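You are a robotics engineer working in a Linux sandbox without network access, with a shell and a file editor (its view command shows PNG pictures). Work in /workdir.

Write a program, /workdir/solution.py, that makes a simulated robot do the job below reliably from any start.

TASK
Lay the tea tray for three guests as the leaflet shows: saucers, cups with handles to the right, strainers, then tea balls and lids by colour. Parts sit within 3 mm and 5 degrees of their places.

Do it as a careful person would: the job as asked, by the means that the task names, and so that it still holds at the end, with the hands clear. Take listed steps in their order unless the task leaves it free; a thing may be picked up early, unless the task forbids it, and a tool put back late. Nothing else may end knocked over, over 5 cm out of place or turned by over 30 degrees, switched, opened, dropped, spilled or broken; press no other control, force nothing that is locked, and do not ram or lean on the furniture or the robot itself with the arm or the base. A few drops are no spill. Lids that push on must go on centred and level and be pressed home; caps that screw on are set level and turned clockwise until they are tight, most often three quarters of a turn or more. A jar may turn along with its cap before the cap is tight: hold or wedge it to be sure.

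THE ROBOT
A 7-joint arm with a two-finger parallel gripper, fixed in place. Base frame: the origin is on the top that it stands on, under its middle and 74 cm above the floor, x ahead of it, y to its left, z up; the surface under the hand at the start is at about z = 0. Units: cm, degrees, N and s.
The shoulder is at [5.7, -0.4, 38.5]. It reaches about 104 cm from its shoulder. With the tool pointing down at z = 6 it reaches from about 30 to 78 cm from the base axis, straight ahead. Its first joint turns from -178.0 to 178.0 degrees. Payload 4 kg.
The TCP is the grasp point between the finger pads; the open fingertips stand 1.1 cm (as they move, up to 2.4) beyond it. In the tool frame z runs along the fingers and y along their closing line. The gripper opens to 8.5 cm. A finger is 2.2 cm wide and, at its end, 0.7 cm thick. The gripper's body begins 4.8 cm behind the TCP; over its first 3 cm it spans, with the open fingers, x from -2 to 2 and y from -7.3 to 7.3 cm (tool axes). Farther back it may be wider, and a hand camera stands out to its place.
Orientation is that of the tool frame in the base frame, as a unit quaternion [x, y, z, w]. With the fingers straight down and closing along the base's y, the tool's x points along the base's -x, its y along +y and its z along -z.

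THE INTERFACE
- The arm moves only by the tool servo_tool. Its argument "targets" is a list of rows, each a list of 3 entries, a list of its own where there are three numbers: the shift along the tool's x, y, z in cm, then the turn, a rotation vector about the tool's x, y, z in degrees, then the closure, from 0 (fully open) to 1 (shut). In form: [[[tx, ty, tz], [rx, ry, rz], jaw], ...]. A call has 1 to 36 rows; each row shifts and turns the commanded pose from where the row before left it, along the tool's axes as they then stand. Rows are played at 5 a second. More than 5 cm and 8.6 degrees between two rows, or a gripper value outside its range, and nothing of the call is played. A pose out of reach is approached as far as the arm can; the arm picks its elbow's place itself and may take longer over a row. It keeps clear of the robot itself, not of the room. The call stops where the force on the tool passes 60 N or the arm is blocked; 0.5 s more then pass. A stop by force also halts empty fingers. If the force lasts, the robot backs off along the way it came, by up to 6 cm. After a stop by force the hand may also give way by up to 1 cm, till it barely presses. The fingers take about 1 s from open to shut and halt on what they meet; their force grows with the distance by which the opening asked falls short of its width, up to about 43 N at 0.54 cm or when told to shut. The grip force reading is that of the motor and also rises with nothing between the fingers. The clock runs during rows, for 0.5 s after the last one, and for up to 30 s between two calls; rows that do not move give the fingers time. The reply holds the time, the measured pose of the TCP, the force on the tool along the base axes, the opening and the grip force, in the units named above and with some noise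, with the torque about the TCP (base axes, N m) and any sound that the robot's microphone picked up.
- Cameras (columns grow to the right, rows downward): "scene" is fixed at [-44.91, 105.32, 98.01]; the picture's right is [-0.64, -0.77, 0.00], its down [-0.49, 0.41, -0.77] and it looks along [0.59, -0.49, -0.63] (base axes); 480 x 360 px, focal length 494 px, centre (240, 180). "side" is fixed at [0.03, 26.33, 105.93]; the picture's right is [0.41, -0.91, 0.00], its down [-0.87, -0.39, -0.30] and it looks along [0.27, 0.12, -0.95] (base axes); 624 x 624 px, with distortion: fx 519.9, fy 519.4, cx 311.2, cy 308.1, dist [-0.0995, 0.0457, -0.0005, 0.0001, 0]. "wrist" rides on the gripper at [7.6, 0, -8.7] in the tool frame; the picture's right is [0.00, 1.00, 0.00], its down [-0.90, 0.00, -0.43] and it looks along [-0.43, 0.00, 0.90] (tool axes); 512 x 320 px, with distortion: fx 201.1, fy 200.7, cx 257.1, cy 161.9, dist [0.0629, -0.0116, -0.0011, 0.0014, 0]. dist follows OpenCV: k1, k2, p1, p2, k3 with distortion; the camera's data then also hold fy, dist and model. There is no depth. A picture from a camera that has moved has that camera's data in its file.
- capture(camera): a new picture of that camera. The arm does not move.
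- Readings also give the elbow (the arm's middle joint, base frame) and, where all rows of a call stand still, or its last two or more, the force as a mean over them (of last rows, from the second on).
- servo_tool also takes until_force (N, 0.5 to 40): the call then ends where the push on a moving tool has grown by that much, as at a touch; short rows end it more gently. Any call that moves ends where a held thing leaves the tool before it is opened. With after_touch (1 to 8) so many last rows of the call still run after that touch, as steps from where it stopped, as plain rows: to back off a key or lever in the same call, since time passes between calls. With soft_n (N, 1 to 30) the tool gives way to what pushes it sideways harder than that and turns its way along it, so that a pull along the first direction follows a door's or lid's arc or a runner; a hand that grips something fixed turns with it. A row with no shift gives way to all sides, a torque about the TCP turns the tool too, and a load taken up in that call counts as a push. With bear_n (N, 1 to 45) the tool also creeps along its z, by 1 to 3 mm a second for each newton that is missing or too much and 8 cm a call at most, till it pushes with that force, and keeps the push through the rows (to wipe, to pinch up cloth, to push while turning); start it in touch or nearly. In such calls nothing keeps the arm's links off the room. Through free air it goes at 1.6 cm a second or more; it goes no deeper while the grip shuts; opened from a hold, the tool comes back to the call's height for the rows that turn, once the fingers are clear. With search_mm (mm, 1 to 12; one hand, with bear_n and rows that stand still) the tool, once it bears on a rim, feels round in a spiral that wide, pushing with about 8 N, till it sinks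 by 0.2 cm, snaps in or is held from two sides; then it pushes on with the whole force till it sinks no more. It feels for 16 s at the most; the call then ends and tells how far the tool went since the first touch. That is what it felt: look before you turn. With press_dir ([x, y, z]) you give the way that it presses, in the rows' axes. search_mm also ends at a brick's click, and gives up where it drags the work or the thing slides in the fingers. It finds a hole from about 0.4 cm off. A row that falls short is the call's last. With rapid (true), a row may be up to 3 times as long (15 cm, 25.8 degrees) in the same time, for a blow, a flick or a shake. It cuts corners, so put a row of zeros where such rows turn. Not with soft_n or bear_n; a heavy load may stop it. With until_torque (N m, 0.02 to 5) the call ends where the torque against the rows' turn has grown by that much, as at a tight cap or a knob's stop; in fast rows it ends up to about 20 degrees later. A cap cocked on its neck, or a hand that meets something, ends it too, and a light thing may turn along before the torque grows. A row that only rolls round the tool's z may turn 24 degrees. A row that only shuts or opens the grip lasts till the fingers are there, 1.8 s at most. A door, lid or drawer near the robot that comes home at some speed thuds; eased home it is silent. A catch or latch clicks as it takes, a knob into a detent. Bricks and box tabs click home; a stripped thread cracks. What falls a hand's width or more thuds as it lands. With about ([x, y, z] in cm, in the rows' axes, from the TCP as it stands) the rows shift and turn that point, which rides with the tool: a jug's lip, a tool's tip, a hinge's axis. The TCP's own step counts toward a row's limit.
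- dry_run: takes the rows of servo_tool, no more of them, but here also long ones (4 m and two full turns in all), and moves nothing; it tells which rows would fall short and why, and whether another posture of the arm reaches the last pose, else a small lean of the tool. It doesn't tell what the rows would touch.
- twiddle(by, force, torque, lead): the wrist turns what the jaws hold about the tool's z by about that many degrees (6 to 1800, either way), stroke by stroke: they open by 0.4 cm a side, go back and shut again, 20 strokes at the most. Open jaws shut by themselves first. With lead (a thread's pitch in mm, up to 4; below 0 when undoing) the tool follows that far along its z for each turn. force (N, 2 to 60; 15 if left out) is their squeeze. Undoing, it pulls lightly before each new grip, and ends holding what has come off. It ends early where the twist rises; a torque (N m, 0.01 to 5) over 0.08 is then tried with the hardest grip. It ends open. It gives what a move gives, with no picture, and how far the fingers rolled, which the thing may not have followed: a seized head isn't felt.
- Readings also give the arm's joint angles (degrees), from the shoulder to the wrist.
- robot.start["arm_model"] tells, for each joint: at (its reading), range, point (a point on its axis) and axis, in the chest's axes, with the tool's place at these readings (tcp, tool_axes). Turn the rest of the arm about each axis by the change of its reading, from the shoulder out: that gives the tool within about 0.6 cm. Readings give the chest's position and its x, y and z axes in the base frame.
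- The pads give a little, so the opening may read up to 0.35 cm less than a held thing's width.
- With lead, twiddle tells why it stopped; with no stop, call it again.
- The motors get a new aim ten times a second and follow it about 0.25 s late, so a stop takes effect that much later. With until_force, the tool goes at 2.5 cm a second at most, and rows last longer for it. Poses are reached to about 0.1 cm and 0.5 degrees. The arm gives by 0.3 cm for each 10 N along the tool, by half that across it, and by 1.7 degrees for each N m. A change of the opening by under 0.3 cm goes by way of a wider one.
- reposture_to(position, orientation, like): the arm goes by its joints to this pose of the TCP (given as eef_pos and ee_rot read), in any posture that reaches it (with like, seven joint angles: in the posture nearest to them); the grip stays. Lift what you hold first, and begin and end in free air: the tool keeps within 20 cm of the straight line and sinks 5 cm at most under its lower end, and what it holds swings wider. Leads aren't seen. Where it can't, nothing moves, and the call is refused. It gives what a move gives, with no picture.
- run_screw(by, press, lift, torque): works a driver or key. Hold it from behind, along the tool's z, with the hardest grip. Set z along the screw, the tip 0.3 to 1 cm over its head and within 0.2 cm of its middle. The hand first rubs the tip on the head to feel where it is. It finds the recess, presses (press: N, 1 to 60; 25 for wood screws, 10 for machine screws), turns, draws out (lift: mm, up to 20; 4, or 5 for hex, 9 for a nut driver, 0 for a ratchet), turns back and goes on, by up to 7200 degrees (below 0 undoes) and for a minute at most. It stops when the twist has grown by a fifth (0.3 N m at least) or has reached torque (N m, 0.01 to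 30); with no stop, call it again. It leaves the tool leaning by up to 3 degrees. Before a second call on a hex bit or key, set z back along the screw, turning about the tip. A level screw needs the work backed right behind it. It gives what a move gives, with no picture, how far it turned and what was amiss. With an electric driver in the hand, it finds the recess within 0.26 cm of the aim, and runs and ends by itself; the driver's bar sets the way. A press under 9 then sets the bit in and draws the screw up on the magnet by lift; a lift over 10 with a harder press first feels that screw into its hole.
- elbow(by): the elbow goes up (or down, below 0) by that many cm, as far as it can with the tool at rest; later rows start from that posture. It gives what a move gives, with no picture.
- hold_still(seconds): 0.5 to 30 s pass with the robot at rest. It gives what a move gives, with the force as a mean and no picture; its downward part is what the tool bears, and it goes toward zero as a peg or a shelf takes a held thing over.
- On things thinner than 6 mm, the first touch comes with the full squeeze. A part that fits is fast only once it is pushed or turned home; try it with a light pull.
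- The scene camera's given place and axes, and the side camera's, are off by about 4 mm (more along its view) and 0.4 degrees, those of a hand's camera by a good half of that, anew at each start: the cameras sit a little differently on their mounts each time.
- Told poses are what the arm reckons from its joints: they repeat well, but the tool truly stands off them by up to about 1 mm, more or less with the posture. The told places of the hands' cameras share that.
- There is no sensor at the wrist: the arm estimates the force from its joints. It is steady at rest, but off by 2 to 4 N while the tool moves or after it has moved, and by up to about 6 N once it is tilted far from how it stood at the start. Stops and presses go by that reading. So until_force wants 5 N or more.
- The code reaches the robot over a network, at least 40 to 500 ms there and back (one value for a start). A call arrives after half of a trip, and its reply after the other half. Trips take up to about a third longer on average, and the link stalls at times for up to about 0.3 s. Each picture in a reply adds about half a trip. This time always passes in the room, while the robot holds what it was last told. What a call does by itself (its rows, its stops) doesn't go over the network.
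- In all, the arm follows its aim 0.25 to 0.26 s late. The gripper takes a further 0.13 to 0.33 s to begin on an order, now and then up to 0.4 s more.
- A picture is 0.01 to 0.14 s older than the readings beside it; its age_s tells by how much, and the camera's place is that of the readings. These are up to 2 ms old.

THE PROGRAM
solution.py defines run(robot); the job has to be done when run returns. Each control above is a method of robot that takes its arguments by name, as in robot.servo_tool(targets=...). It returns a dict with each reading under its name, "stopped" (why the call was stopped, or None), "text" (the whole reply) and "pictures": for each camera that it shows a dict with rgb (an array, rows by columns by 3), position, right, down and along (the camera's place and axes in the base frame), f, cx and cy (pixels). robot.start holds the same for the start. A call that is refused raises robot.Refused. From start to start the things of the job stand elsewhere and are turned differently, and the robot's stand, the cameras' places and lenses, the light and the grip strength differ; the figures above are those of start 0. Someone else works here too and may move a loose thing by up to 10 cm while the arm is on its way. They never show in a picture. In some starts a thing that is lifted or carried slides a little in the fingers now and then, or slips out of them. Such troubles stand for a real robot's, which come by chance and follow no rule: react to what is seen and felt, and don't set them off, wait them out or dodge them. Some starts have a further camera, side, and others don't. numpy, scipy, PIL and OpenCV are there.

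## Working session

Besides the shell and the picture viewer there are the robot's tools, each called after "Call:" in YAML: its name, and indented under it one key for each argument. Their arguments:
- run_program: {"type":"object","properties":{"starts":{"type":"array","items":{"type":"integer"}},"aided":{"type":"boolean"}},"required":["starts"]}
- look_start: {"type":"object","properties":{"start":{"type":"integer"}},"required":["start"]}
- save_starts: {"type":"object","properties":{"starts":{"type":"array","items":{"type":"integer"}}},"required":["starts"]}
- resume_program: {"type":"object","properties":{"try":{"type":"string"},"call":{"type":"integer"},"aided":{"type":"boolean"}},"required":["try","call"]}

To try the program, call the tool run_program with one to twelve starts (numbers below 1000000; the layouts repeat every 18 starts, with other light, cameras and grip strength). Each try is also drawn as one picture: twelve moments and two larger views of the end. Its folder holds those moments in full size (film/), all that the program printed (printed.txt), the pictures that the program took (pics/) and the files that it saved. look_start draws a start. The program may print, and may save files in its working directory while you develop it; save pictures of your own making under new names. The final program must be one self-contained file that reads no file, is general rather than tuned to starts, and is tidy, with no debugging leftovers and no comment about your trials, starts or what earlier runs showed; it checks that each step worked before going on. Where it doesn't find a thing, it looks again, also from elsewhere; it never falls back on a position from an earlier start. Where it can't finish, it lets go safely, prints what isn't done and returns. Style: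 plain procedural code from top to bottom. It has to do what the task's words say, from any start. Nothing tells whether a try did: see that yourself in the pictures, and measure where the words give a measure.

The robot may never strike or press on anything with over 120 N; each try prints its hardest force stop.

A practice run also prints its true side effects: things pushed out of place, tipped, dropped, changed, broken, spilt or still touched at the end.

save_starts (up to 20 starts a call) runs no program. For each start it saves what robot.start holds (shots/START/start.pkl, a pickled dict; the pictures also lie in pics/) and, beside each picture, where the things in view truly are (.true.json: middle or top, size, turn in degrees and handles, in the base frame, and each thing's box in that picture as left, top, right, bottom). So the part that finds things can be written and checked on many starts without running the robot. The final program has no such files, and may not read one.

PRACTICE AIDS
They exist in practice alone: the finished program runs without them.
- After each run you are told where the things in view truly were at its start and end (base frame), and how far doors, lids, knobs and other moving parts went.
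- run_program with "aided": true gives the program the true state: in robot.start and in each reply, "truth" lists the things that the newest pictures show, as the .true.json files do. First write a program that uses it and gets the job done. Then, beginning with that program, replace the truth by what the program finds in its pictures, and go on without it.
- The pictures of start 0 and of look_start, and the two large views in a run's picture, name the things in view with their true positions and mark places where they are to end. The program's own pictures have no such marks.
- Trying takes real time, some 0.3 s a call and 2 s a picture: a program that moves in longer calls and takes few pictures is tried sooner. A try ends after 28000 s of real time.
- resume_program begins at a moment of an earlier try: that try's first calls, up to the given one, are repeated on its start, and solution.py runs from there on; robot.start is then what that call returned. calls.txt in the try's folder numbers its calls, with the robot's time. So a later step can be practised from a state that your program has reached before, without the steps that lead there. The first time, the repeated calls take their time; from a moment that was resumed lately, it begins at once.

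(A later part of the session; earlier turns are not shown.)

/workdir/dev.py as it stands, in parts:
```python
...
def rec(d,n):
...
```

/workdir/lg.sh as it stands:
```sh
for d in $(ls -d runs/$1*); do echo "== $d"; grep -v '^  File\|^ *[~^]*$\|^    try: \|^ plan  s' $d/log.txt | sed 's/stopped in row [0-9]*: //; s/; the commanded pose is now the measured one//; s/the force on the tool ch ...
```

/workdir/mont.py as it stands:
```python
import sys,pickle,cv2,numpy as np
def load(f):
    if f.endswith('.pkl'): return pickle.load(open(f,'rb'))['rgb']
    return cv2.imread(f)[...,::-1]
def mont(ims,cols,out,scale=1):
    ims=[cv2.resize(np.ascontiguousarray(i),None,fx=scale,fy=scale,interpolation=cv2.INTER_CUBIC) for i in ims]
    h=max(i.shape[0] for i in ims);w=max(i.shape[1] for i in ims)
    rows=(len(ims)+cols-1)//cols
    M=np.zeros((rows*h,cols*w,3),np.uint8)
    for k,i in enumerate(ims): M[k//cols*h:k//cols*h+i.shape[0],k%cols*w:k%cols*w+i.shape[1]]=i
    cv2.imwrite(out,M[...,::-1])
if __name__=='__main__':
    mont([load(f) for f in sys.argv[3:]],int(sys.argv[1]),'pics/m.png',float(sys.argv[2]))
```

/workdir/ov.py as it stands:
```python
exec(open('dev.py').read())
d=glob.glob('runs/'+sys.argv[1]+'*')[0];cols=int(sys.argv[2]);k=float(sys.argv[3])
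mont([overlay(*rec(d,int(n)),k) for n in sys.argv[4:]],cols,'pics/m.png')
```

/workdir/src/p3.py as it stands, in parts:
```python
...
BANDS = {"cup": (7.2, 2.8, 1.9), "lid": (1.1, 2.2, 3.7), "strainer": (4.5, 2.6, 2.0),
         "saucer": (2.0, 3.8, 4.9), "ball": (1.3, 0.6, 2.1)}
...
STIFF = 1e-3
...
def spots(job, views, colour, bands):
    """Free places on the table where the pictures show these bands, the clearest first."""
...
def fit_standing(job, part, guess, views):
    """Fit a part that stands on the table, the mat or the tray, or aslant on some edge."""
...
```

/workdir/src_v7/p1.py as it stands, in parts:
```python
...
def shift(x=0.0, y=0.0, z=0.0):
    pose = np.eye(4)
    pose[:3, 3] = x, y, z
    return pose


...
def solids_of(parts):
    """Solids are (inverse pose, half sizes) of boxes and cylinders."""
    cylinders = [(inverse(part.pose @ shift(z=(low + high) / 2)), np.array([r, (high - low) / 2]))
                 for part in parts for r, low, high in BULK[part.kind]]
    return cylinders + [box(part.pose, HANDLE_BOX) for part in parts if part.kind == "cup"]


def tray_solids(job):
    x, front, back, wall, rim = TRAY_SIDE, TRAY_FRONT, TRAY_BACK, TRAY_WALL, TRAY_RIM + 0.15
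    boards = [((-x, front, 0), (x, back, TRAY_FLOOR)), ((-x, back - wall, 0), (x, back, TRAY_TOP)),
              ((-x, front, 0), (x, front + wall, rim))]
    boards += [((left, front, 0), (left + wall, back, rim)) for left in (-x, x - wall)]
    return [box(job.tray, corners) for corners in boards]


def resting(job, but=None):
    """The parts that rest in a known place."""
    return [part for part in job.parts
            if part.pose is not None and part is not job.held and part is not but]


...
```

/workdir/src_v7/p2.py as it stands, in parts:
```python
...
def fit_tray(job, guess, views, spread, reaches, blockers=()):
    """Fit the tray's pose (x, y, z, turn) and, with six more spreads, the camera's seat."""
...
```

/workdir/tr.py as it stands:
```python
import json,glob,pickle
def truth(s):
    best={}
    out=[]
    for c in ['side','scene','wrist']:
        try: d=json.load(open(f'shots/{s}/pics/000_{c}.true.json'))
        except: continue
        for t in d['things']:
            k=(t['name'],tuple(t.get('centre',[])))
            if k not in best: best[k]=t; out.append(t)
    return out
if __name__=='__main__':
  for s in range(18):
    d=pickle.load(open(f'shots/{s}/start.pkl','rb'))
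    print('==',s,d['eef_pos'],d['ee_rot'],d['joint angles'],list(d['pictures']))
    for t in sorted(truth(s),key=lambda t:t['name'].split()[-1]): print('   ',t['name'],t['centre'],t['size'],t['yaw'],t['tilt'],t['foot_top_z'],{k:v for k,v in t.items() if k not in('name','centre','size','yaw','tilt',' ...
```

Call:
run_program:
  starts: [423,420,427,432,433,422]
  aided: true

```text
start 423: the program ran to its end; ended at 789 s after 397 calls; force stops 0; side effects: none; picture: runs/051_start423/film.png
truly, at the start (base frame, cm): bamboo tea tray middle [37.8, 40.0, 2.4], turned -90.0 degrees; saucer middle [58.4, 71.9, 1.0], turned 21.0 degrees; yellow tea cup middle [32.6, 3.5, 4.5], turned -92.0 degrees; tea strainer middle [32.3, 17.5, 3.2], turned -90.0 degrees; yellow tea ball middle [21.3, 59.0, 2.4], turned -90.0 degrees; yellow cup lid middle [11.3, 52.2, 1.7], turned 71.0 degrees; saucer middle [29.3, 75.0, 1.9], turned -90.0 degrees; red tea cup middle [42.3, 16.2, 4.5], turned -90.0 degrees; tea strainer middle [22.3, 23.6, 3.2], turned 93.0 degrees; red tea ball middle [20.0, 63.3, 2.2], turned -61.0 degrees; red cup lid middle [20.9, 32.4, 2.6], turned -105.0 degrees; saucer middle [40.3, 63.5, 1.9], turned -90.0 degrees; green tea cup middle [46.0, 2.4, 4.5], turned -147.0 degrees; tea strainer middle [21.4, 6.7, 3.2], turned 39.0 degrees; green tea ball middle [32.8, 60.5, 2.2], turned 81.0 degrees; green cup lid middle [25.4, 50.1, 2.6], turned -70.0 degrees
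truly, at the end (base frame, cm): bamboo tea tray middle [37.9, 40.0, 2.4], turned -90.0 degrees; saucer middle [37.6, 29.7, 2.5], turned -2.0 degrees; yellow tea cup middle [37.7, 49.1, 5.9], turned -88.0 degrees; tea strainer middle [37.7, 40.0, 8.1], turned -70.0 degrees; yellow tea ball middle [37.6, 50.4, 7.6], turned -112.0 degrees; yellow cup lid middle [37.6, 50.4, 11.4], turned 43.0 degrees; saucer middle [37.6, 40.0, 2.5], turned -163.0 degrees; red tea cup middle [37.7, 38.8, 5.9], turned -89.0 degrees; tea strainer middle [37.6, 50.4, 8.1], turned 92.0 degrees; red tea ball middle [37.7, 40.1, 7.6], turned -85.0 degrees; red cup lid middle [37.7, 40.1, 11.4], turned -116.0 degrees; saucer middle [37.7, 50.5, 2.5], turned -178.0 degrees; green tea cup middle [37.7, 28.4, 5.9], turned -89.0 degrees; tea strainer middle [37.7, 29.6, 8.1], turned -33.0 degrees; green tea ball middle [37.7, 29.7, 7.6], turned 56.0 degrees; green cup lid middle [37.7, 29.6, 11.4], turned -95.0 degrees
Looking again: dropped.
Looking again: dropped.
The tray is laid.

start 420: the program ran to its end; ended at 2715 s after 901 calls; force stops 0; side effects: none; picture: runs/051_start420/film.png
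truly, at the start (base frame, cm): bamboo tea tray middle [37.8, 30.0, 2.4], turned -90.0 degrees; saucer middle [41.8, 65.0, 1.9], turned -90.0 degrees; yellow tea cup middle [33.9, -5.9, 4.5], turned -106.0 degrees; tea strainer middle [32.3, 7.5, 3.2], turned -90.0 degrees; yellow tea ball middle [12.0, 43.7, 1.3], turned -91.0 degrees; yellow cup lid middle [12.8, 28.1, 1.7], turned -148.0 degrees; saucer middle [29.3, 65.0, 1.9], turned -90.0 degrees; red tea cup middle [42.3, 6.2, 4.5], turned -90.0 degrees; tea strainer middle [22.3, 9.0, 3.2], turned -90.0 degrees; red tea ball middle [15.9, 57.9, 2.2], turned -163.0 degrees; red cup lid middle [26.6, 20.3, 2.6], turned -145.0 degrees; saucer middle [40.3, 53.5, 1.9], turned -90.0 degrees; green tea cup middle [53.6, -1.1, 3.6], turned -115.0 degrees; tea strainer middle [20.7, 0.6, 3.2], turned -179.0 degrees; green tea ball middle [28.3, 53.5, 2.4], turned -90.0 degrees; green cup lid middle [26.5, 35.5, 2.6], turned -105.0 degrees
truly, at the end (base frame, cm): bamboo tea tray middle [37.9, 30.0, 2.4], turned -90.0 degrees; saucer middle [37.7, 19.6, 2.5], turned -156.0 degrees; yellow tea cup middle [37.8, 39.2, 5.9], turned -90.0 degrees; tea strainer middle [37.8, 19.7, 8.1], turned 42.0 degrees; yellow tea ball middle [37.8, 40.4, 7.6], turned -122.0 degrees; yellow cup lid middle [37.8, 40.5, 11.4], turned -171.0 degrees; saucer middle [37.7, 40.4, 2.5], turned -164.0 degrees; red tea cup middle [37.8, 28.8, 5.9], turned -90.0 degrees; tea strainer middle [37.8, 40.4, 8.1], turned 173.0 degrees; red tea ball middle [15.9, 57.9, 2.2], turned -163.0 degrees; red cup lid middle [26.6, 20.3, 2.6], turned -145.0 degrees; saucer middle [37.7, 30.0, 2.5], turned -157.0 degrees; green tea cup middle [37.7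, 18.4, 5.9], turned -89.0 degrees; tea strainer middle [37.7, 30.4, 10.4], turned 119.0 degrees; green tea ball middle [37.9, 19.7, 7.6], turned -151.0 degrees; green cup lid middle [37.8, 19.6, 11.4], turned -135.0 degrees
Looking again: dropped.
Looking again: dropped.
Looking again: dropped.
Looking again: no cup is to be seen.
Looking again: no cup is to be seen.
Looking again: no cup is to be seen.
Looking again: no cup is to be seen.
Looking again: no cup is to be seen.
Looking again: dropped.
One view is left out: the arm fell 7.2 cm short.
One view is left out: the arm fell 4.6 cm short.
One view is left out: the arm fell 12.6 cm short.
One view is left out: the arm fell 3.8 cm short.
One view is left out: the arm fell 1.7 cm short.
Looking again: dropped.
One view is left out: the arm fell 7.2 cm short.
One view is left out: the arm fell 4.5 cm short.
One view is left out: the arm fell 12.7 cm short.
One view is left out: the arm fell 3.8 cm short.
One view is left out: the arm fell 1.6 cm short.
One view is left out: the arm fell 1.6 cm short.
Looking again: dropped.
One view is left out: the arm fell 7.3 cm short.
One view is left out: the arm fell 4.7 cm short.
One view is left out: the arm fell 12.5 cm short.
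One view is left out: the arm fell 3.9 cm short.
One view is left out: the arm fell 1.7 cm short.
Looking again: no cup is to be seen.
Looking again: the arm fell 4.3 cm short.
Looking again: dropped.
Not done: cup for the red guest, strainer for the red guest, ball for the red guest, lid for the red guest.

start 427: the program ran to its end; ended at 1681 s after 774 calls; force stops 0; side effects: none; picture: runs/051_start427/film.png
truly, at the start (base frame, cm): bamboo tea tray middle [37.8, 40.0, 2.4], turned -90.0 degrees; saucer middle [41.8, 75.0, 1.9], turned -90.0 degrees; yellow tea cup middle [31.3, 5.2, 4.5], turned -90.0 degrees; tea strainer middle [29.8, 16.8, 3.2], turned 84.0 degrees; yellow tea ball middle [22.7, 61.7, 2.2], turned -56.0 degrees; yellow cup lid middle [25.8, 38.4, 2.6], turned 55.0 degrees; saucer middle [29.3, 75.0, 1.9], turned -90.0 degrees; red tea cup middle [42.1, 17.9, 4.5], turned -173.0 degrees; tea strainer middle [22.3, 19.0, 3.2], turned -90.0 degrees; red tea ball middle [16.1, 65.4, 2.2], turned 148.0 degrees; red cup lid middle [8.0, 38.2, 1.7], turned -68.0 degrees; saucer middle [40.3, 63.5, 1.9], turned -90.0 degrees; green tea cup middle [42.3, 5.2, 4.5], turned -90.0 degrees; tea strainer middle [22.8, 4.5, 3.2], turned 86.0 degrees; green tea ball middle [31.1, 64.9, 2.2], turned -79.0 degrees; green cup lid middle [23.2, 51.4, 2.6], turned 147.0 degrees
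truly, at the end (base frame, cm): bamboo tea tray middle [37.8, 40.0, 2.4], turned -90.0 degrees; saucer middle [37.6, 29.6, 2.5], turned -155.0 degrees; yellow tea cup middle [37.6, 49.1, 5.9], turned -90.0 degrees; tea strainer middle [37.6, 50.3, 8.1], turned 134.0 degrees; yellow tea ball middle [37.5, 50.3, 7.6], turned -76.0 degrees; yellow cup lid middle [37.6, 50.4, 11.4], turned 45.0 degrees; saucer middle [37.5, 40.0, 2.5], turned -111.0 degrees; red tea cup middle [37.7, 38.7, 5.9], turned -89.0 degrees; tea strainer middle [37.6, 40.0, 8.1], turned -80.0 degrees; red tea ball middle [37.6, 40.0, 7.6], turned 120.0 degrees; red cup lid middle [37.6, 39.9, 11.4], turned -105.0 degrees; saucer middle [37.6, 50.4, 2.5], turned -153.0 degrees; green tea cup middle [37.6, 28.3, 5.9], turned -90.0 degrees; tea strainer middle [37.6, 29.5, 8.1], turned -153.0 degrees; green tea ball middle [37.7, 29.6, 7.6], turned -103.0 degrees; green cup lid middle [27.1, 19.9, 2.5], turned 158.0 degrees
Looking again: dropped.
Looking again: dropped.
Looking again: dropped.
Looking again: dropped.
Looking again: the arm fell 2.8 cm short.
One view is left out: the arm fell 2.9 cm short.
Looking again: the arm fell 3.5 cm short.
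Looking again: dropped.
Looking again: dropped.
Looking again: the fingers met something on the way to the green lid.
Looking again: no lid is to be seen.
Looking again: no lid is to be seen.
Looking again: no lid is to be seen.
Looking again: no lid is to be seen.
Looking again: no lid is to be seen.
Not done: lid for the green guest.

start 432: the program ran to its end; ended at 2169 s after 691 calls; force stops 0; side effects: none; picture: runs/051_start432/film.png
truly, at the start (base frame, cm): bamboo tea tray middle [37.8, 40.0, 2.4], turned -90.0 degrees; saucer middle [41.8, 75.0, 1.9], turned -90.0 degrees; yellow tea cup middle [31.2, 2.2, 4.5], turned -109.0 degrees; tea strainer middle [29.7, 17.8, 3.2], turned -173.0 degrees; yellow tea ball middle [17.1, 61.4, 2.2], turned -47.0 degrees; yellow cup lid middle [13.5, 39.0, 1.8], turned -24.0 degrees; saucer middle [29.3, 75.0, 1.9], turned -90.0 degrees; red tea cup middle [42.3, 16.2, 4.5], turned -90.0 degrees; tea strainer middle [22.3, 19.0, 3.2], turned -90.0 degrees; red tea ball middle [22.4, 63.3, 2.2], turned 118.0 degrees; red cup lid middle [26.3, 27.2, 2.6], turned -88.0 degrees; saucer middle [40.3, 63.5, 1.9], turned -90.0 degrees; green tea cup middle [55.8, 11.8, 3.6], turned 30.0 degrees; tea strainer middle [21.3, 9.5, 3.2], turned -90.0 degrees; green tea ball middle [29.5, 67.6, 2.2], turned -74.0 degrees; green cup lid middle [22.8, 50.0, 2.6], turned -90.0 degrees
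truly, at the end (base frame, cm): bamboo tea tray middle [37.8, 40.0, 2.4], turned -90.0 degrees; saucer middle [37.7, 29.7, 2.5], turned -159.0 degrees; yellow tea cup middle [37.5, 49.1, 5.9], turned -91.0 degrees; tea strainer middle [37.8, 50.6, 10.5], turned -137.0 degrees; yellow tea ball middle [17.1, 61.4, 2.2], turned -47.0 degrees; yellow cup lid middle [13.5, 39.0, 1.8], turned -24.0 degrees; saucer middle [37.7, 40.1, 2.5], turned -160.0 degrees; red tea cup middle [37.7, 38.9, 5.9], turned -89.0 degrees; tea strainer middle [37.7, 40.1, 8.1], turned 26.0 degrees; red tea ball middle [37.7, 40.0, 7.6], turned 94.0 degrees; red cup lid middle [37.7, 40.1, 11.4], turned -87.0 degrees; saucer middle [37.6, 50.4, 2.5], turned -152.0 degrees; green tea cup middle [37.7, 28.4, 5.9], turned -90.0 degrees; tea strainer middle [37.6, 29.7, 8.1], turned -102.0 degrees; green tea ball middle [37.7, 29.6, 7.6], turned -102.0 degrees; green cup lid middle [37.7, 29.7, 11.4], turned -118.0 degrees
Looking again: dropped.
Looking again: dropped.
Looking again: dropped.
Looking again: dropped.
Looking again: the arm fell 1.4 cm short.
Looking again: dropped.
Looking again: no cup is to be seen.
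Looking again: no cup is to be seen.
Looking again: no cup is to be seen.
Looking again: no cup is to be seen.
Looking again: no cup is to be seen.
Looking again: dropped.
Not done: cup for the yellow guest, strainer for the yellow guest, ball for the yellow guest, lid for the yellow guest.

start 433: the program ran to its end; ended at 789 s after 436 calls; force stops 0; side effects: none; picture: runs/051_start433/film.png
truly, at the start (base frame, cm): bamboo tea tray middle [37.8, 40.0, 2.4], turned -90.0 degrees; saucer middle [41.8, 75.0, 1.9], turned -90.0 degrees; yellow tea cup middle [31.1, 4.4, 4.5], turned -6.0 degrees; tea strainer middle [31.1, 18.8, 3.2], turned 171.0 degrees; yellow tea ball middle [11.6, 52.7, 1.3], turned 172.0 degrees; yellow cup lid middle [12.6, 41.1, 1.7], turned 69.0 degrees; saucer middle [29.3, 75.0, 1.9], turned -90.0 degrees; red tea cup middle [42.3, 16.2, 4.5], turned -90.0 degrees; tea strainer middle [22.3, 19.0, 3.2], turned -90.0 degrees; red tea ball middle [11.4, 68.5, 1.3], turned -87.0 degrees; red cup lid middle [14.1, 28.8, 2.2], turned 7.0 degrees; saucer middle [40.3, 63.5, 1.9], turned -90.0 degrees; green tea cup middle [44.0, -0.4, 4.5], turned -23.0 degrees; tea strainer middle [21.3, 9.5, 3.2], turned -90.0 degrees; green tea ball middle [25.7, 61.6, 2.2], turned 101.0 degrees; green cup lid middle [22.8, 50.0, 2.6], turned -90.0 degrees
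truly, at the end (base frame, cm): bamboo tea tray middle [37.9, 40.0, 2.4], turned -90.0 degrees; saucer middle [37.7, 29.6, 2.5], turned -155.0 degrees; yellow tea cup middle [37.7, 49.1, 5.9], turned -89.0 degrees; tea strainer middle [37.6, 50.3, 8.1], turned -169.0 degrees; yellow tea ball middle [37.6, 50.4, 7.6], turned 144.0 degrees; yellow cup lid middle [37.6, 50.3, 11.4], turned 39.0 degrees; saucer middle [37.7, 40.0, 2.5], turned -161.0 degrees; red tea cup middle [37.7, 38.8, 5.9], turned -89.0 degrees; tea strainer middle [37.6, 39.9, 8.1], turned -61.0 degrees; red tea ball middle [37.6, 39.9, 7.6], turned -120.0 degrees; red cup lid middle [37.6, 39.9, 11.4], turned -19.0 degrees; saucer middle [37.7, 50.4, 2.5], turned -155.0 degrees; green tea cup middle [37.7, 28.3, 5.9], turned -89.0 degrees; tea strainer middle [37.7, 29.6, 8.1], turned -118.0 degrees; green tea ball middle [37.7, 29.7, 7.6], turned 73.0 degrees; green cup lid middle [37.6, 29.6, 11.4], turned -130.0 degrees
Looking again: dropped.
Looking again: dropped.
Looking again: dropped.
Looking again: dropped.
Looking again: dropped.
Looking again: dropped.
Looking again: dropped.
The tray is laid.

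start 422: the program ran to its end; ended at 874 s after 438 calls; force stops 0; side effects: none; picture: runs/051_start422/film.png
truly, at the start (base frame, cm): bamboo tea tray middle [55.0, 1.6, 2.4], turned -135.0 degrees; saucer middle [82.6, 23.5, 1.9], turned -135.0 degrees; yellow tea cup middle [23.3, -24.4, 4.5], turned -141.0 degrees; tea strainer middle [35.2, -10.5, 3.2], turned -135.0 degrees; yellow tea ball middle [51.8, 32.3, 1.3], turned -144.0 degrees; yellow cup lid middle [46.5, 10.6, 2.6], turned -69.0 degrees; saucer middle [73.8, 32.3, 1.9], turned -135.0 degrees; red tea cup middle [42.4, -18.3, 4.5], turned -168.0 degrees; tea strainer middle [31.9, -1.6, 3.2], turned -43.0 degrees; red tea ball middle [57.6, 34.5, 2.2], turned 97.0 degrees; red cup lid middle [31.8, 12.1, 2.2], turned -166.0 degrees; saucer middle [73.4, 16.4, 1.9], turned -135.0 degrees; green tea cup middle [36.0, -29.4, 4.5], turned -80.0 degrees; tea strainer middle [25.7, -9.7, 3.2], turned 133.0 degrees; green tea ball middle [68.7, 24.7, 2.2], turned 29.0 degrees; green cup lid middle [54.0, 21.1, 2.6], turned -1.0 degrees
truly, at the end (base frame, cm): bamboo tea tray middle [55.1, 1.5, 2.4], turned -135.0 degrees; saucer middle [47.6, -5.7, 2.5], turned 162.0 degrees; yellow tea cup middle [61.5, 7.9, 5.9], turned -135.0 degrees; tea strainer middle [62.4, 8.9, 8.1], turned -102.0 degrees; yellow cup lid middle [62.4, 8.9, 11.4], turned -75.0 degrees; saucer middle [55.0, 1.6, 2.5], turned 58.0 degrees; red tea cup middle [54.2, 0.7, 5.9], turned -135.0 degrees; tea strainer middle [55.1, 1.6, 8.1], turned -38.0 degrees; red cup lid middle [55.0, 1.6, 11.4], turned 165.0 degrees; saucer middle [62.3, 8.9, 2.5], turned 157.0 degrees; green tea cup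 middle [46.8, -6.6, 5.9], turned -136.0 degrees; tea strainer middle [47.7, -5.7, 8.1], turned 102.0 degrees; green tea ball middle [47.6, -5.8, 7.6], turned 1.0 degrees; green cup lid middle [47.7, -5.7, 11.4], turned -32.0 degrees; tea board middle [50.8, 5.8, 0.7], turned -135.0 degrees; tea leaflet middle [70.7, -13.7, 13.3], turned -134.0 degrees
Looking again: dropped.
Looking again: the tray is not where it was.
Looking again: the tray is not where it was.
Looking again: the tray is not where it was.
Looking again: dropped.
Looking again: the red cup is not where it was.
The tray is laid.
```

```bash
cd /workdir && sh lg.sh 051_start420 | grep "!!\|==\|\*\*\|ASIDE\|PUTAWAY\|found \[(\|lost \['" | cut -c1-210 | head -32; sh lg.sh 051_start432 | grep "!!\|==\|\*\*\|ASIDE\|PUTAWAY\|found \[(\|lost \['" | cut -c1-210 | head -26
```

```text
== runs/051_start420
!! DROP red cup [37.8 30. 12. ] room [-0.1 0.1 12. ]
 found [('red cup', [37.7, 30.1, 2.3], 'err [ 0.03 -0.01 -0. ] tilt 0.6/0 yaw 0.7')] v34
 !! OFF red cup [-0.02 -0.08] tilt 0.0 yaw 3.0
!! DROP strainer [37.8 40.4 16.6] room [-10.5 0.1 16.6]
 review lost [' strainer'] v54 li0.57/2.0
 !! MISSING strainer [([24.5, 38.0, 4.5], 138), ([22.3, 9.0, 3.2], 0), ([20.7, 0.6, 3.2], 0)]
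 review lost [' strainer'] v70 li0.64/2.0
!! DROP strainer [38.3 29.2 16.9] room [ 0.7 0.5 16.9]
 found [(' strainer', [23.9, 45.9, 0.9], 'err [ 0.07 -0.09 -0.05] tilt 0.0/0')] v80
 review lost [' strainer'] v80 cu0.51/2.0
 !! MISSING strainer [([23.8, 46.0, 3.2], 0), ([37.8, 40.5, 8.1], 0), ([37.7, 30.4, 10.4], 17)]
 review lost ['red cup', ' strainer'] v96 st0.69/1.7 cu0.30/2.0 sa0.66/1.9
 review lost ['red cup', ' strainer'] v98 st0.68/1.6 sa0.66/1.9
!! do_step: no cup is to be seen [ 28 28 -17 109 11 45 -111]
 review lost ['red cup', ' strainer'] v100 sa0.68/2.0
 !! MISSING red cup [([33.6, 34.4, 15.9], 0), ([37.9, 28.7, 8.5], 0), ([37.8, 28.8, 5.9], 0)]
 !! MISSING strainer [([23.8, 46.0, 3.2], 0), ([37.8, 40.5, 8.1], 0), ([37.7, 30.4, 10.4], 17)]
 review lost ['red cup', ' strainer'] v116 st0.65/1.7 sa0.68/1.9
!! do_step: no cup is to be seen [ 28 28 -16 109 10 45 -110]
 review lost ['red cup', ' strainer'] v118 sa0.67/2.0
 !! MISSING red cup [([33.6, 34.4, 15.9], 0), ([37.9, 28.7, 8.5], 0), ([37.8, 28.8, 5.9], 0)]
 !! MISSING strainer [([23.8, 46.0, 3.2], 0), ([37.8, 40.5, 8.1], 0), ([37.7, 30.4, 10.4], 17)]
 review lost ['red cup', ' strainer'] v134 st0.66/1.7 sa0.69/1.9
 found [(' strainer', [16.4, 29.4, 0.1], 'err [ -7.5 -16.36 -0.87] tilt 7.3/0')] v134
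!! do_step: no cup is to be seen [ 30 27 -15 109 9 44 -109]
 review lost ['red cup'] v136 sa0.66/2.0
 !! MISSING red cup [([33.6, 34.4, 15.9], 0), ([37.9, 28.7, 8.5], 0), ([37.8, 28.8, 5.9], 0)]
 review lost ['red cup'] v152 st0.68/1.6 sa0.67/1.9 st0.69/1.0
!! do_step: no cup is to be seen [ 30 27 -14 109 9 44 -109]
 review lost ['red cup'] v154 sa0.67/2.0
 !! MISSING red cup [([33.6, 34.4, 15.9], 0), ([37.9, 28.7, 8.5], 0), ([37.8, 28.8, 5.9], 0)]
== runs/051_start432
!! DROP saucer [28.6 40.1 8. ] room [-0. -9.1 8. ]
!! DROP saucer [31.7 42.5 8.4] room [-2.4 -6. 8.4]
 !! OFF yellow cup [-0.13 0.03] tilt 0.0 yaw -0.1
!! DROP red cup [33.3 45.4 18.7] room [-5.3 -4.4 18.7]
 found [('red cup', [30.9, 44.2, 3.8], 'err [-0.08 -0.04 -0.03] tilt 90.2/90 yaw 0.3')] v44
ASIDE red cup
 PUTAWAY red cup
ASIDE red cup
 PUTAWAY red cup
!! DROP green cup [32.9 28.7 12.7] room [11.4 -4.7 12.7]
 found [('green cup', [37.0, 21.1, 3.8], 'err [0.01 0.02 0.01] tilt 89.7/90 yaw -0.5')] v65
ASIDE green cup
 PUTAWAY green cup
!! put_away: the arm fell 1.4 cm short [ 67 84 57 127 -111 117 175]
!! DROP strainer [37.6 50.5 16.7] room [-10.4 -0.1 16.7]
 found [(' strainer', [49.5, 55.7, 2.7], 'err [11.87 7.29 -7.66] tilt 87.4/23')] v86
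 review lost ['yellow cup'] v86 st0.67/1.0 cu0.36/2.0 sa0.65/2.0
 !! MISSING yellow cup [([33.2, 54.5, 10.0], 1), ([37.8, 49.1, 8.5], 0), ([37.6, 49.0, 5.9], 0)]
 review lost ['yellow cup'] v102 st0.42/0.9 sa0.68/1.7
!! do_step: no cup is to be seen [ 70 36 31 96 -22 54 -90]
 review lost ['yellow cup', ' strainer'] v104 st0.34/1.0 sa0.67/1.6
 !! MISSING yellow cup [([33.2, 54.5, 10.0], 1), ([37.8, 49.1, 8.5], 0), ([37.6, 49.0, 5.9], 0)]
 !! MISSING strainer [([37.8, 50.6, 10.5], 23), ([22.3, 19.0, 3.2], 0), ([21.3, 9.5, 3.2], 0)]
 review lost ['yellow cup', ' strainer'] v120 
!! do_step: no cup is to be seen [ 69 36 30 96 -21 54 -91]
```

```bash
cd /workdir && python3 ov.py 051_start420 2 1.25 79 80 97 98 && cp pics/m.png pics/m1.png && python3 ov.py 051_start432 2 1.25 85 86 && python3 -c "
import cv2,numpy as np
cv2.imwrite('pics/m.png',np.vstack([cv2.imread('pics/m1.png'),cv2.imread('pics/m.png')]))"; sh lg.sh 051_start427 | grep "!!\|==\|\*\*\|ASIDE\|PUTAWAY\|found \[(\|lost \['" | cut -c1-210 | head -36;  sh lg.sh 051_start422 | grep -B3 -A3 "tray is not" | cut -c1-180
```

```text
== runs/051_start427
!! DROP saucer [28.7 49.7 8.2] room [-9.7 -9. 8.2]
!! DROP saucer [30.2 59.2 8.5] room [-19.2 -7.5 8.5]
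 PUTAWAY saucer
!! DROP yellow cup [37.7 50.5 11.1] room [-10.4 0. 11.1]
 found [('yellow cup', [37.5, 50.6, 2.3], 'err [-0.06 0.04 -0.01] tilt 1.2/0 yaw 0.2')] v43
 !! OFF yellow cup [-0.13 -0.18] tilt 0.0 yaw 3.3
 !! OFF red cup [-0.05 0.13] tilt 0.0 yaw -0.0
!! DROP green cup [33.5 35.1 18.6] room [ 4.9 -4.3 18.6]
 found [('green cup', [30.3, 35.0, 3.7], 'err [-0.12 -0.15 -0.13] tilt 90.2/90 yaw -0.4')] v61
 !! OFF red cup [-0.05 -0.13] tilt 0.0 yaw 5.1
ASIDE green cup
 PUTAWAY green cup
!! take: the arm fell 2.8 cm short [ 60 103 114 127 94 -117 -175]
!! see_held: the green cup is not in the fingers [ 60 103 114 127 94 -117 -175]
 found [('green cup', [39.8, 8.8, 0.9], 'err [-0.04 -0.06 0. ] tilt 0.0/0 yaw -0.4')] v78
!! travel: the arm fell 2.9 cm short [ 88 87 118 92 94 -117 -175]
!! take: the arm fell 3.5 cm short [ 60 102 115 127 96 -117 -175]
!! see_held: the green cup is not in the fingers [ 60 102 115 127 96 -117 -175]
 found [('green cup', [39.8, 8.8, 0.9], 'err [-0.05 -0.08 0. ] tilt 0.0/0 yaw -0.3')] v83
!! DROP strainer [30.4 34.3 16.4] room [ 5.7 -7.4 16.4]
 found [(' strainer', [26.6, 31.1, 0.9], 'err [-0.02 -0.05 -0.05] tilt 0.0/0')] v101
!! DROP green lid [32.6 24.6 16.8] room [15.4 -5.3 16.8]
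 found [('green lid', [27.2, 19.9, 1.3], 'err [ 0.46 -1.1 0.14] tilt 39.9/136')] v146
!! take: the fingers met something on the way to the green lid touch; the commanded pose now lies on the row's line, as far along as the tool got [ -1 58 -28 116 6 31 -59]
 review lost ['green lid'] v151 li0.30/2.0
 !! MISSING green lid [([23.2, 51.4, 4.0], 0), ([27.6, 20.3, 2.5], 136), ([27.1, 19.9, 2.5], 136)]
 review lost ['green lid'] v167 
!! do_step: no lid is to be seen [ 68 35 28 96 -20 53 -92]
 review lost ['green lid'] v169 
 !! MISSING green lid [([23.2, 51.4, 4.0], 0), ([27.6, 20.3, 2.5], 136), ([27.1, 19.9, 2.5], 136)]
 review lost ['green lid'] v185 
!! do_step: no lid is to be seen [ 69 36 30 96 -21 54 -91]
 review lost ['green lid'] v187 
 !! MISSING green lid [([23.2, 51.4, 4.0], 0), ([27.6, 20.3, 2.5], 136), ([27.1, 19.9, 2.5], 136)]
 review lost ['green lid'] v203 
 review lost [] v14 
 found [] v14
 held v15 0.98 d [-0. -0. -0.] [-0. -0. -0.] err [ 0.12 -0.02 0.17] tilt 0.1/0 gap 8.4 26.3
!! see_support: the tray is not where it was [ 36 56 33 92 -40 44 -30]
 held v16 0.98 d [ 0. -0. -0.] [-0. -0. -0.] err [ 0.12 -0.01 0.17] tilt 0.1/0 gap 8.4 26.3
 follow v18 s0.87/1.01 [55.02 1.64] -134.99 [0. 0.]
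 found [] v18
--
 review lost [] v20 
 found [] v20
 held v21 0.97 d [ 0. 0. -0.] [-0. -0. -0.] err [ 0.09 -0.01 0.18] tilt 0.0/1 gap 8.4 26.0
!! see_support: the tray is not where it was [ 37 56 34 92 -41 46 -29]
 held v22 0.97 d [ 0. -0. -0.] [-0. -0. -0.] err [ 0.1 -0.01 0.19] tilt 0.0/1 gap 8.4 26.0
 follow v24 s0.88/1.00 [55. 1.63] -134.95 [0. 0.]
 found [] v24
--
 review lost [] v26 
 found [] v26
 held v27 0.98 d [ 0. 0. -0.] [-0. -0. -0.] err [0.1 0. 0.19] tilt 0.5/1 gap 8.4 26.5
!! see_support: the tray is not where it was [ 38 57 36 92 -44 46 -26]
 held v28 0.98 d [ 0. 0. -0.] [-0. -0. -0.] err [0.09 0. 0.19] tilt 0.4/1 gap 8.4 26.5
 follow v30 s0.90/1.00 [55. 1.61] -134.9 [0. 0.]
 found [] v30
```

View /workdir/pics/m.png

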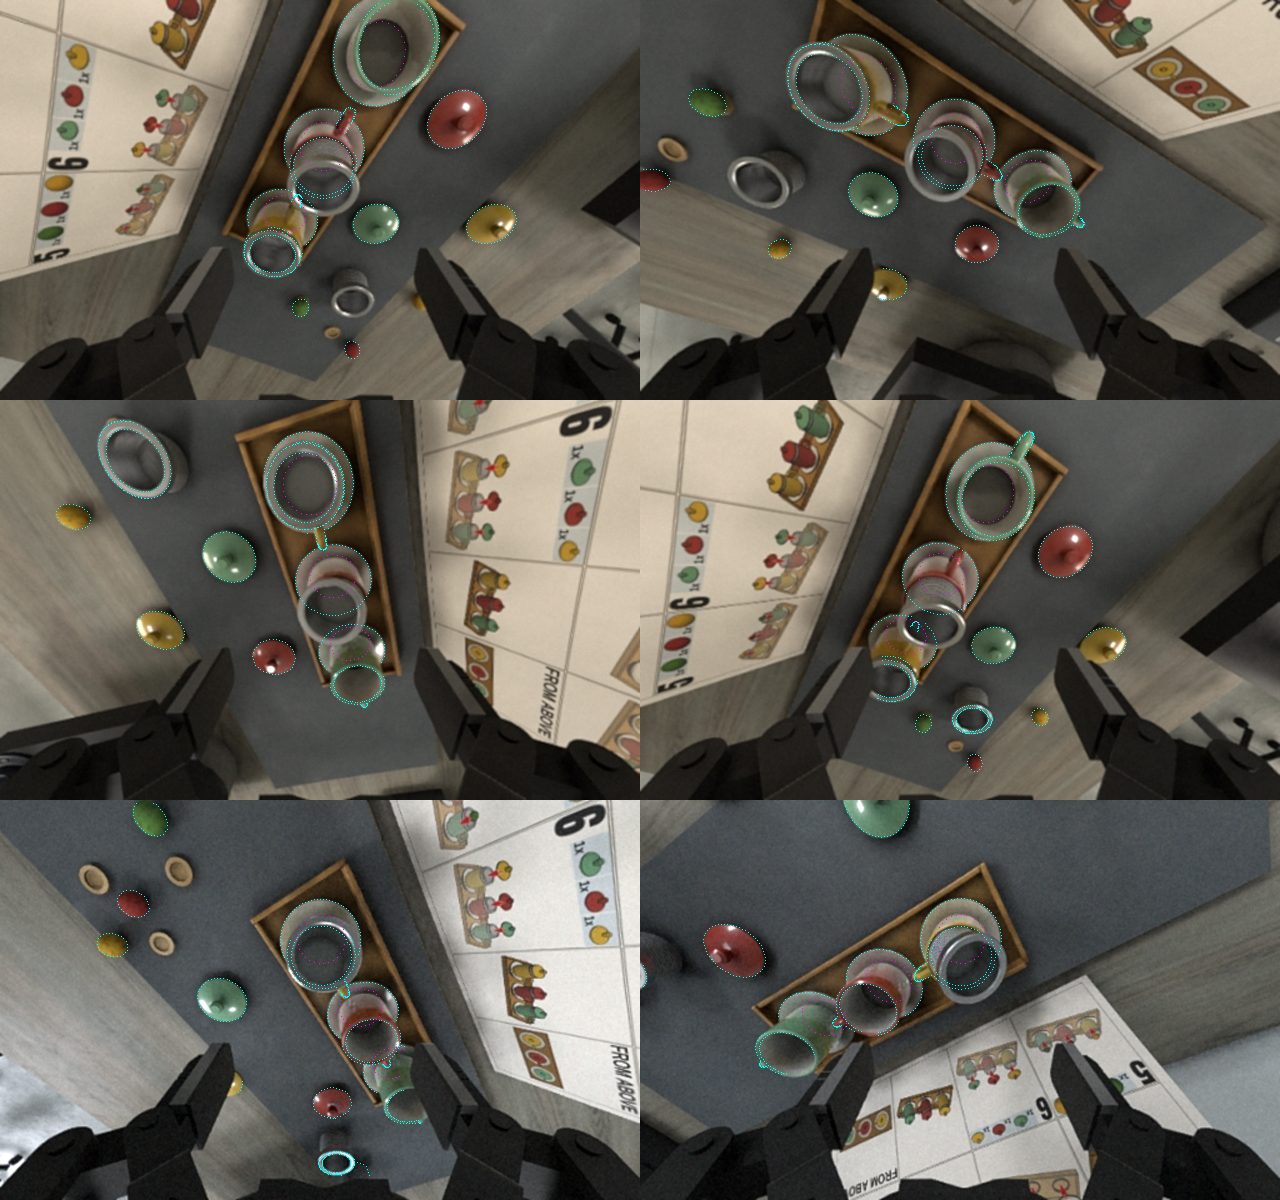

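```bash
cd /workdir && python3 ov.py 051_start422 2 1.25 15 21 && cp pics/m.png pics/m1.png && python3 ov.py 051_start427 2 1.25 145 146 && python3 -c "
import cv2,numpy as np
cv2.imwrite('pics/m.png',np.vstack([cv2.imread('pics/m1.png'),cv2.imread('pics/m.png')]))"
cat > t69.py <<'EOF'
exec(open('dev.py').read())
for n in (15,21,27,33):
    job,v=rec('runs/051_start422',n)
    f=fit_tray(job, job.tray, [v], [0.5, 0.5, STIFF, 0.1], (8, 5, 3, 2), solids_of(resting(job)) + tray_solids(job)[1:])
    print(n,f.score,f.seen,f.pose[:3,3]-job.tray[:3,3])
d='runs/051_start420'
vs=[]
for n in range(53,71):
    job,v=rec(d,n);vs.append(v)
    p=[p for p in job.parts if p.kind=='strainer' and p.pose is None][0]
    t=[t['centre'] for t in v.picture['truth'] if t['name']=='tea strainer']
    f=fit_standing(job,p,shift(23.8,46,.9),vs);g=fit_standing(job,p,shift(23.8,46,.9),[v])
    print(n,'all %.2f/%.1f one %.2f/%.1f'%(f.score,f.seen,g.score,g.seen),t,spots(job,vs,None,BANDS['strainer'])[:3,:2].round().tolist())
EOF
python3 t69.py; sh lg.sh 051_start427 | grep -A22 "ASIDE green" | cut -c1-170; grep -n "reposture" runs/051_start427/calls.txt runs/051_start420/calls.txt | cut -c1-200
```

```text
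15 0.4739252153201481 1.55 [-0.12  0.09  0.  ]
21 0.49057805011792566 1.5333333333333334 [-0.1   0.08  0.  ]
27 0.5435722615935666 1.55 [-0.09  0.11  0.  ]
33 0.5700612215038889 1.6 [-0.1   0.12  0.  ]
53 all 0.21/1.0 one 0.21/1.0 [[24.5, 38.0, 4.5], [22.3, 9.0, 3.2], [20.7, 0.6, 3.2]] [[42.0, 36.0], [18.0, 31.0], [29.0, 24.0]]
54 all 0.21/1.0 one 0.00/0.0 [[24.5, 38.0, 4.5], [22.3, 9.0, 3.2], [20.7, 0.6, 3.2]] [[29.0, 23.0], [31.0, 39.0], [17.0, 30.0]]
55 all 0.33/1.7 one 0.33/0.8 [[24.5, 38.0, 4.5], [22.3, 9.0, 3.2], [20.7, 0.6, 3.2]] [[16.0, 43.0], [17.0, 30.0], [25.0, 13.0]]
56 all 0.33/1.7 one 0.00/0.0 [[24.5, 38.0, 4.5], [22.3, 9.0, 3.2], [20.7, 0.6, 3.2]] [[16.0, 43.0], [38.0, -18.0], [24.0, 4.0]]
57 all 0.33/1.7 one 0.00/0.0 [[24.5, 38.0, 4.5], [22.3, 9.0, 3.2], [20.7, 0.6, 3.2]] [[38.0, -18.0], [24.0, 3.0], [16.0, 43.0]]
58 all 0.24/2.8 one 0.24/1.0 [[24.5, 38.0, 4.5], [22.3, 9.0, 3.2], [20.7, 0.6, 3.2]] [[38.0, -18.0], [24.0, 3.0], [43.0, -18.0]]
59 all 0.23/3.7 one 0.21/1.0 [[24.5, 38.0, 4.5], [22.3, 9.0, 3.2], [20.7, 0.6, 3.2]] [[38.0, -18.0], [24.0, 3.0], [43.0, -18.0]]
60 all 0.23/3.7 one 0.00/0.0 [[24.5, 38.0, 4.5], [22.3, 9.0, 3.2], [20.7, 0.6, 3.2]] [[38.0, -18.0], [24.0, 3.0], [43.0, -18.0]]
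61 all 0.23/3.7 one 0.00/0.0 [[24.5, 38.0, 4.5], [22.3, 9.0, 3.2], [20.7, 0.6, 3.2]] [[24.0, 3.0], [39.0, -17.0], [40.0, 86.0]]
62 all 0.20/4.8 one 0.22/1.0 [[24.5, 38.0, 4.5], [22.3, 9.0, 3.2], [20.7, 0.6, 3.2]] [[24.0, 3.0], [39.0, -17.0], [24.0, 14.0]]
63 all 0.21/5.7 one 0.25/1.0 [[24.5, 38.0, 4.5], [22.3, 9.0, 3.2], [20.7, 0.6, 3.2]] [[24.0, 3.0], [39.0, -17.0], [24.0, 14.0]]
64 all 0.20/6.8 one 0.17/1.0 [[24.5, 38.0, 4.5], [22.3, 9.0, 3.2], [20.7, 0.6, 3.2]] [[39.0, -17.0], [24.0, 3.0], [44.0, -18.0]]
65 all 0.20/6.8 one 0.00/0.0 [[24.5, 38.0, 4.5], [22.3, 9.0, 3.2], [20.7, 0.6, 3.2]] [[39.0, -17.0], [24.0, 3.0], [44.0, -18.0]]
66 all 0.22/7.8 one 0.40/1.0 [[24.5, 38.0, 4.5], [22.3, 9.0, 3.2], [20.7, 0.6, 3.2]] [[39.0, -17.0], [24.0, 3.0], [44.0, -18.0]]
67 all 0.22/7.8 one 0.00/0.0 [[24.5, 38.0, 4.5], [22.3, 9.0, 3.2], [20.7, 0.6, 3.2]] [[39.0, -18.0], [24.0, 3.0], [38.0, 86.0]]
68 all 0.22/8.2 one 0.27/0.4 [[24.5, 38.0, 4.5], [22.3, 9.0, 3.2], [20.7, 0.6, 3.2]] [[38.0, -18.0], [24.0, 3.0], [38.0, 86.0]]
69 all 0.21/9.2 one 0.24/1.0 [[24.5, 38.0, 4.5], [22.3, 9.0, 3.2], [20.7, 0.6, 3.2]] [[38.0, -18.0], [24.0, 3.0], [38.0, 86.0]]
70 all 0.21/10.2 one 0.26/1.0 [[24.5, 38.0, 4.5], [22.3, 9.0, 3.2], [20.7, 0.6, 3.2]] [[38.0, -18.0], [24.0, 3.0], [38.0, 86.0]]
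ASIDE green cup
HOVER green cup [30.3 35. 3.7] polar [ 60. 36. 5. 155. -21. 10.] t 490.8 [ 71 47 32 93 -32 48 -76]
 refit green cup v70 s0.80/1.00 d [ 0.2 0.11 -0.01] err [ 0.09 -0.04 -0.11] tilt 89.7/90 yaw -0.4
 refit green cup v70 s0.80/1.00 d [ 0.2 0.11 -0.01] err [ 0.09 -0.04 -0.11] tilt 89.7/90 yaw -0.4
 held v71 0.44 d [-0.06 0.03 -0. ] [ 0.1 -0. 0. ] err [ 0.06 0.06 -0.1 ] tilt 89.5/90 yaw -0.5 gap 5.89 23.3
 PUTAWAY green cup
 spare [39.89 9.07 0.9 ] tilt 0 cost [0.87] [ 14. 34. 8. 50. 69. -58.]
 held v72 0.93 d [-0.01 -0. -0. ] [ 0.1 -0. 0. ] err [ 0.03 0.05 -0.17] tilt 0.1/0 yaw 1.2 gap 5.89 22.2
 touch -0.11 [3.2, -0.8, 2.6] [ 14. 34. 8. 50. 69. -58.]
 follow v74 s0.99/0.70 [37.65 39.9 ] -90.05 [0. 0.]
 found [] v74
 review lost [] v74 
 found [] v74
HOVER green cup [39.9 9. 0.8] polar [ 15. 35. 7. -75. 0. -0.] t 553.1 [ 60 64 108 131 121 -86 -92]
 refit green cup v75 s0.87/1.00 d [-0.16 -0.12 0.09] err [-0.07 -0.01 -0.01] tilt 0.2/0 yaw -0.6
 refit green cup v75 s0.87/1.00 d [-0.16 -0.12 0.09] err [-0.07 -0.01 -0.01] tilt 0.2/0 yaw -0.6
!! take: the arm fell 2.8 cm short [ 60 103 114 127 94 -117 -175]
!! see_held: the green cup is not in the fingers [ 60 103 114 127 94 -117 -175]
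 follow v78 s0.96/0.42 [37.65 39.9 ] -90.05 [0. 0.]
 found [('green cup', [39.8, 8.8, 0.9], 'err [-0.04 -0.06 0. ] tilt 0.0/0 yaw -0.4')] v78
 review lost [] v78 
 found [] v78
!! travel: the arm fell 2.9 cm short [ 88 87 118 92 94 -117 -175]
runs/051_start427/calls.txt:287:287 622.5 s reposture_to
runs/051_start427/calls.txt:540:540 1121.8 s reposture_to
runs/051_start420/calls.txt:750:750 2248.9 s reposture_to
```

View /workdir/pics/m.png

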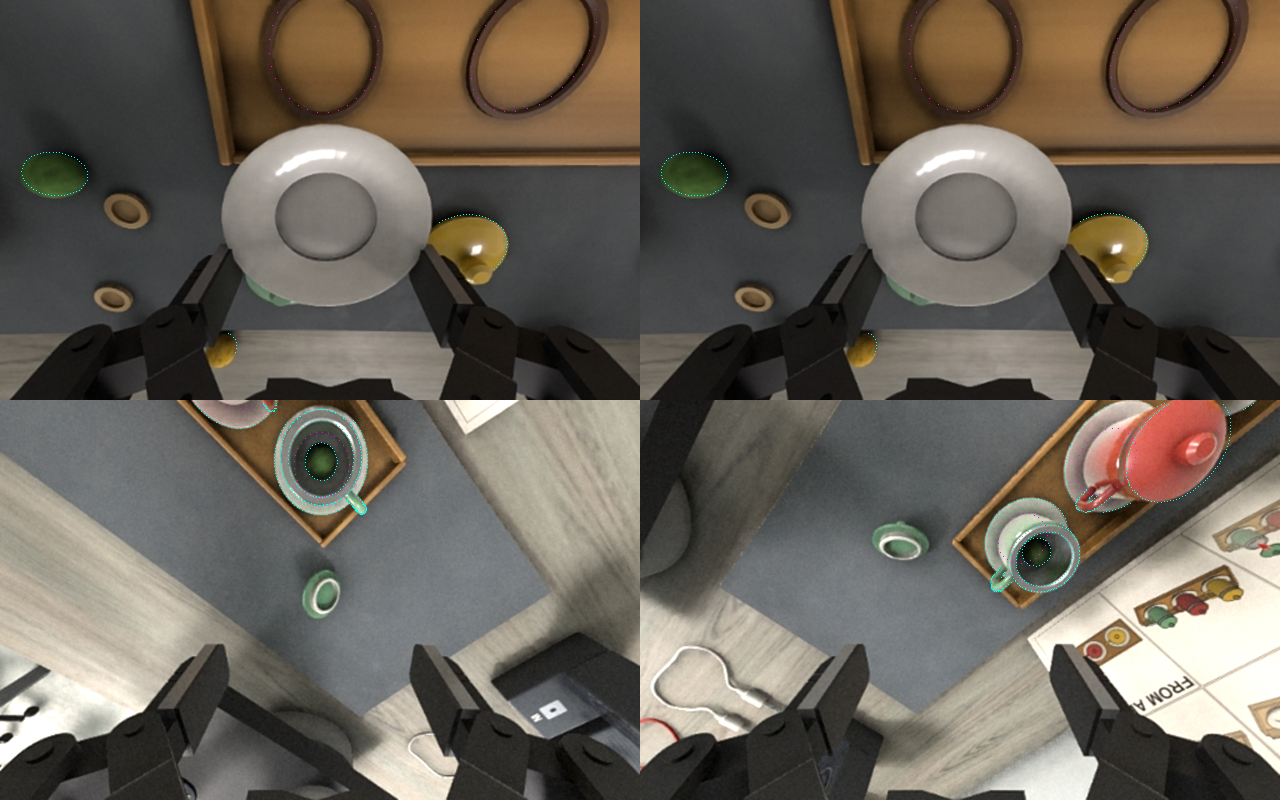

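```bash
cd /workdir && sed -n 258,290p runs/051_start427/calls.txt | cut -c1-130; sh lg.sh 051_start427 | grep -A12 "travel: the arm fell 2.9" | cut -c1-150; grep -h "^  tray v" runs/04[4-9]*/log.txt runs/05*/log.txt | sed 's/.* s\([0-9.]*\)\/.*/\1/' | sort -n | awk '{a[NR]=$1} END{for(i=1;i<=12;i++) printf a[i]" "; print "n",NR,"median",a[int(NR/2)]}'; grep -c "tray is not where" runs/0[3-5]*/log.txt | grep -v ":0"
```

```text
258 553.1 s servo_tool
259 553.5 s capture
260 558.4 s servo_tool
261 558.7 s capture
262 560.8 s servo_tool
263 562.8 s servo_tool
264 564.0 s servo_tool
265 564.3 s capture
266 566.0 s servo_tool
267 568.2 s servo_tool
268 570.2 s servo_tool
269 573.3 s servo_tool
270 576.5 s servo_tool
271 576.8 s capture
272 581.0 s servo_tool
273 581.3 s capture
274 585.7 s servo_tool
275 586.0 s capture
276 590.1 s servo_tool
277 594.7 s servo_tool
278 595.0 s capture
279 596.7 s servo_tool
280 598.9 s servo_tool
281 600.1 s servo_tool
282 600.4 s capture
283 602.4 s servo_tool
284 604.5 s servo_tool
285 606.5 s servo_tool
286 609.6 s servo_tool
287 622.5 s reposture_to
288 625.4 s servo_tool
289 625.7 s capture
290 629.9 s servo_tool
!! travel: the arm fell 2.9 cm short [ 88 87 118 92 94 -117 -175]
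 follow v79 s0.95/0.90 [37.64 39.92] -90.0 [-0.01 0.02]
 review lost [] v79 
 found [] v79
HOVER green cup [39.8 8.8 0.9] polar [ 15. 35. 7. -76. -0. -0.] t 590.1 [ 88 87 118 92 94 -117 -175]
 refit green cup v80 s0.92/1.00 d [-0.01 0.01 0.04] err [-0.03 -0.05 0.04] tilt 0.0/0 yaw -0.9
 refit green cup v80 s0.92/1.00 d [-0.01 0.01 0.04] err [-0.03 -0.05 0.04] tilt 0.0/0 yaw -0.9
!! take: the arm fell 3.5 cm short [ 60 102 115 127 96 -117 -175]
!! see_held: the green cup is not in the fingers [ 60 102 115 127 96 -117 -175]
 follow v83 s0.96/0.42 [37.64 39.92] -90.0 [0. 0.]
 found [('green cup', [39.8, 8.8, 0.9], 'err [-0.05 -0.08 0. ] tilt 0.0/0 yaw -0.3')] v83
 review lost [] v83 
 found [] v83
0.57 0.59 0.61 0.61 0.65 0.66 0.67 0.68 0.69 0.69 0.70 0.70 n 125 median 0.80
runs/051_start422/log.txt:3
```

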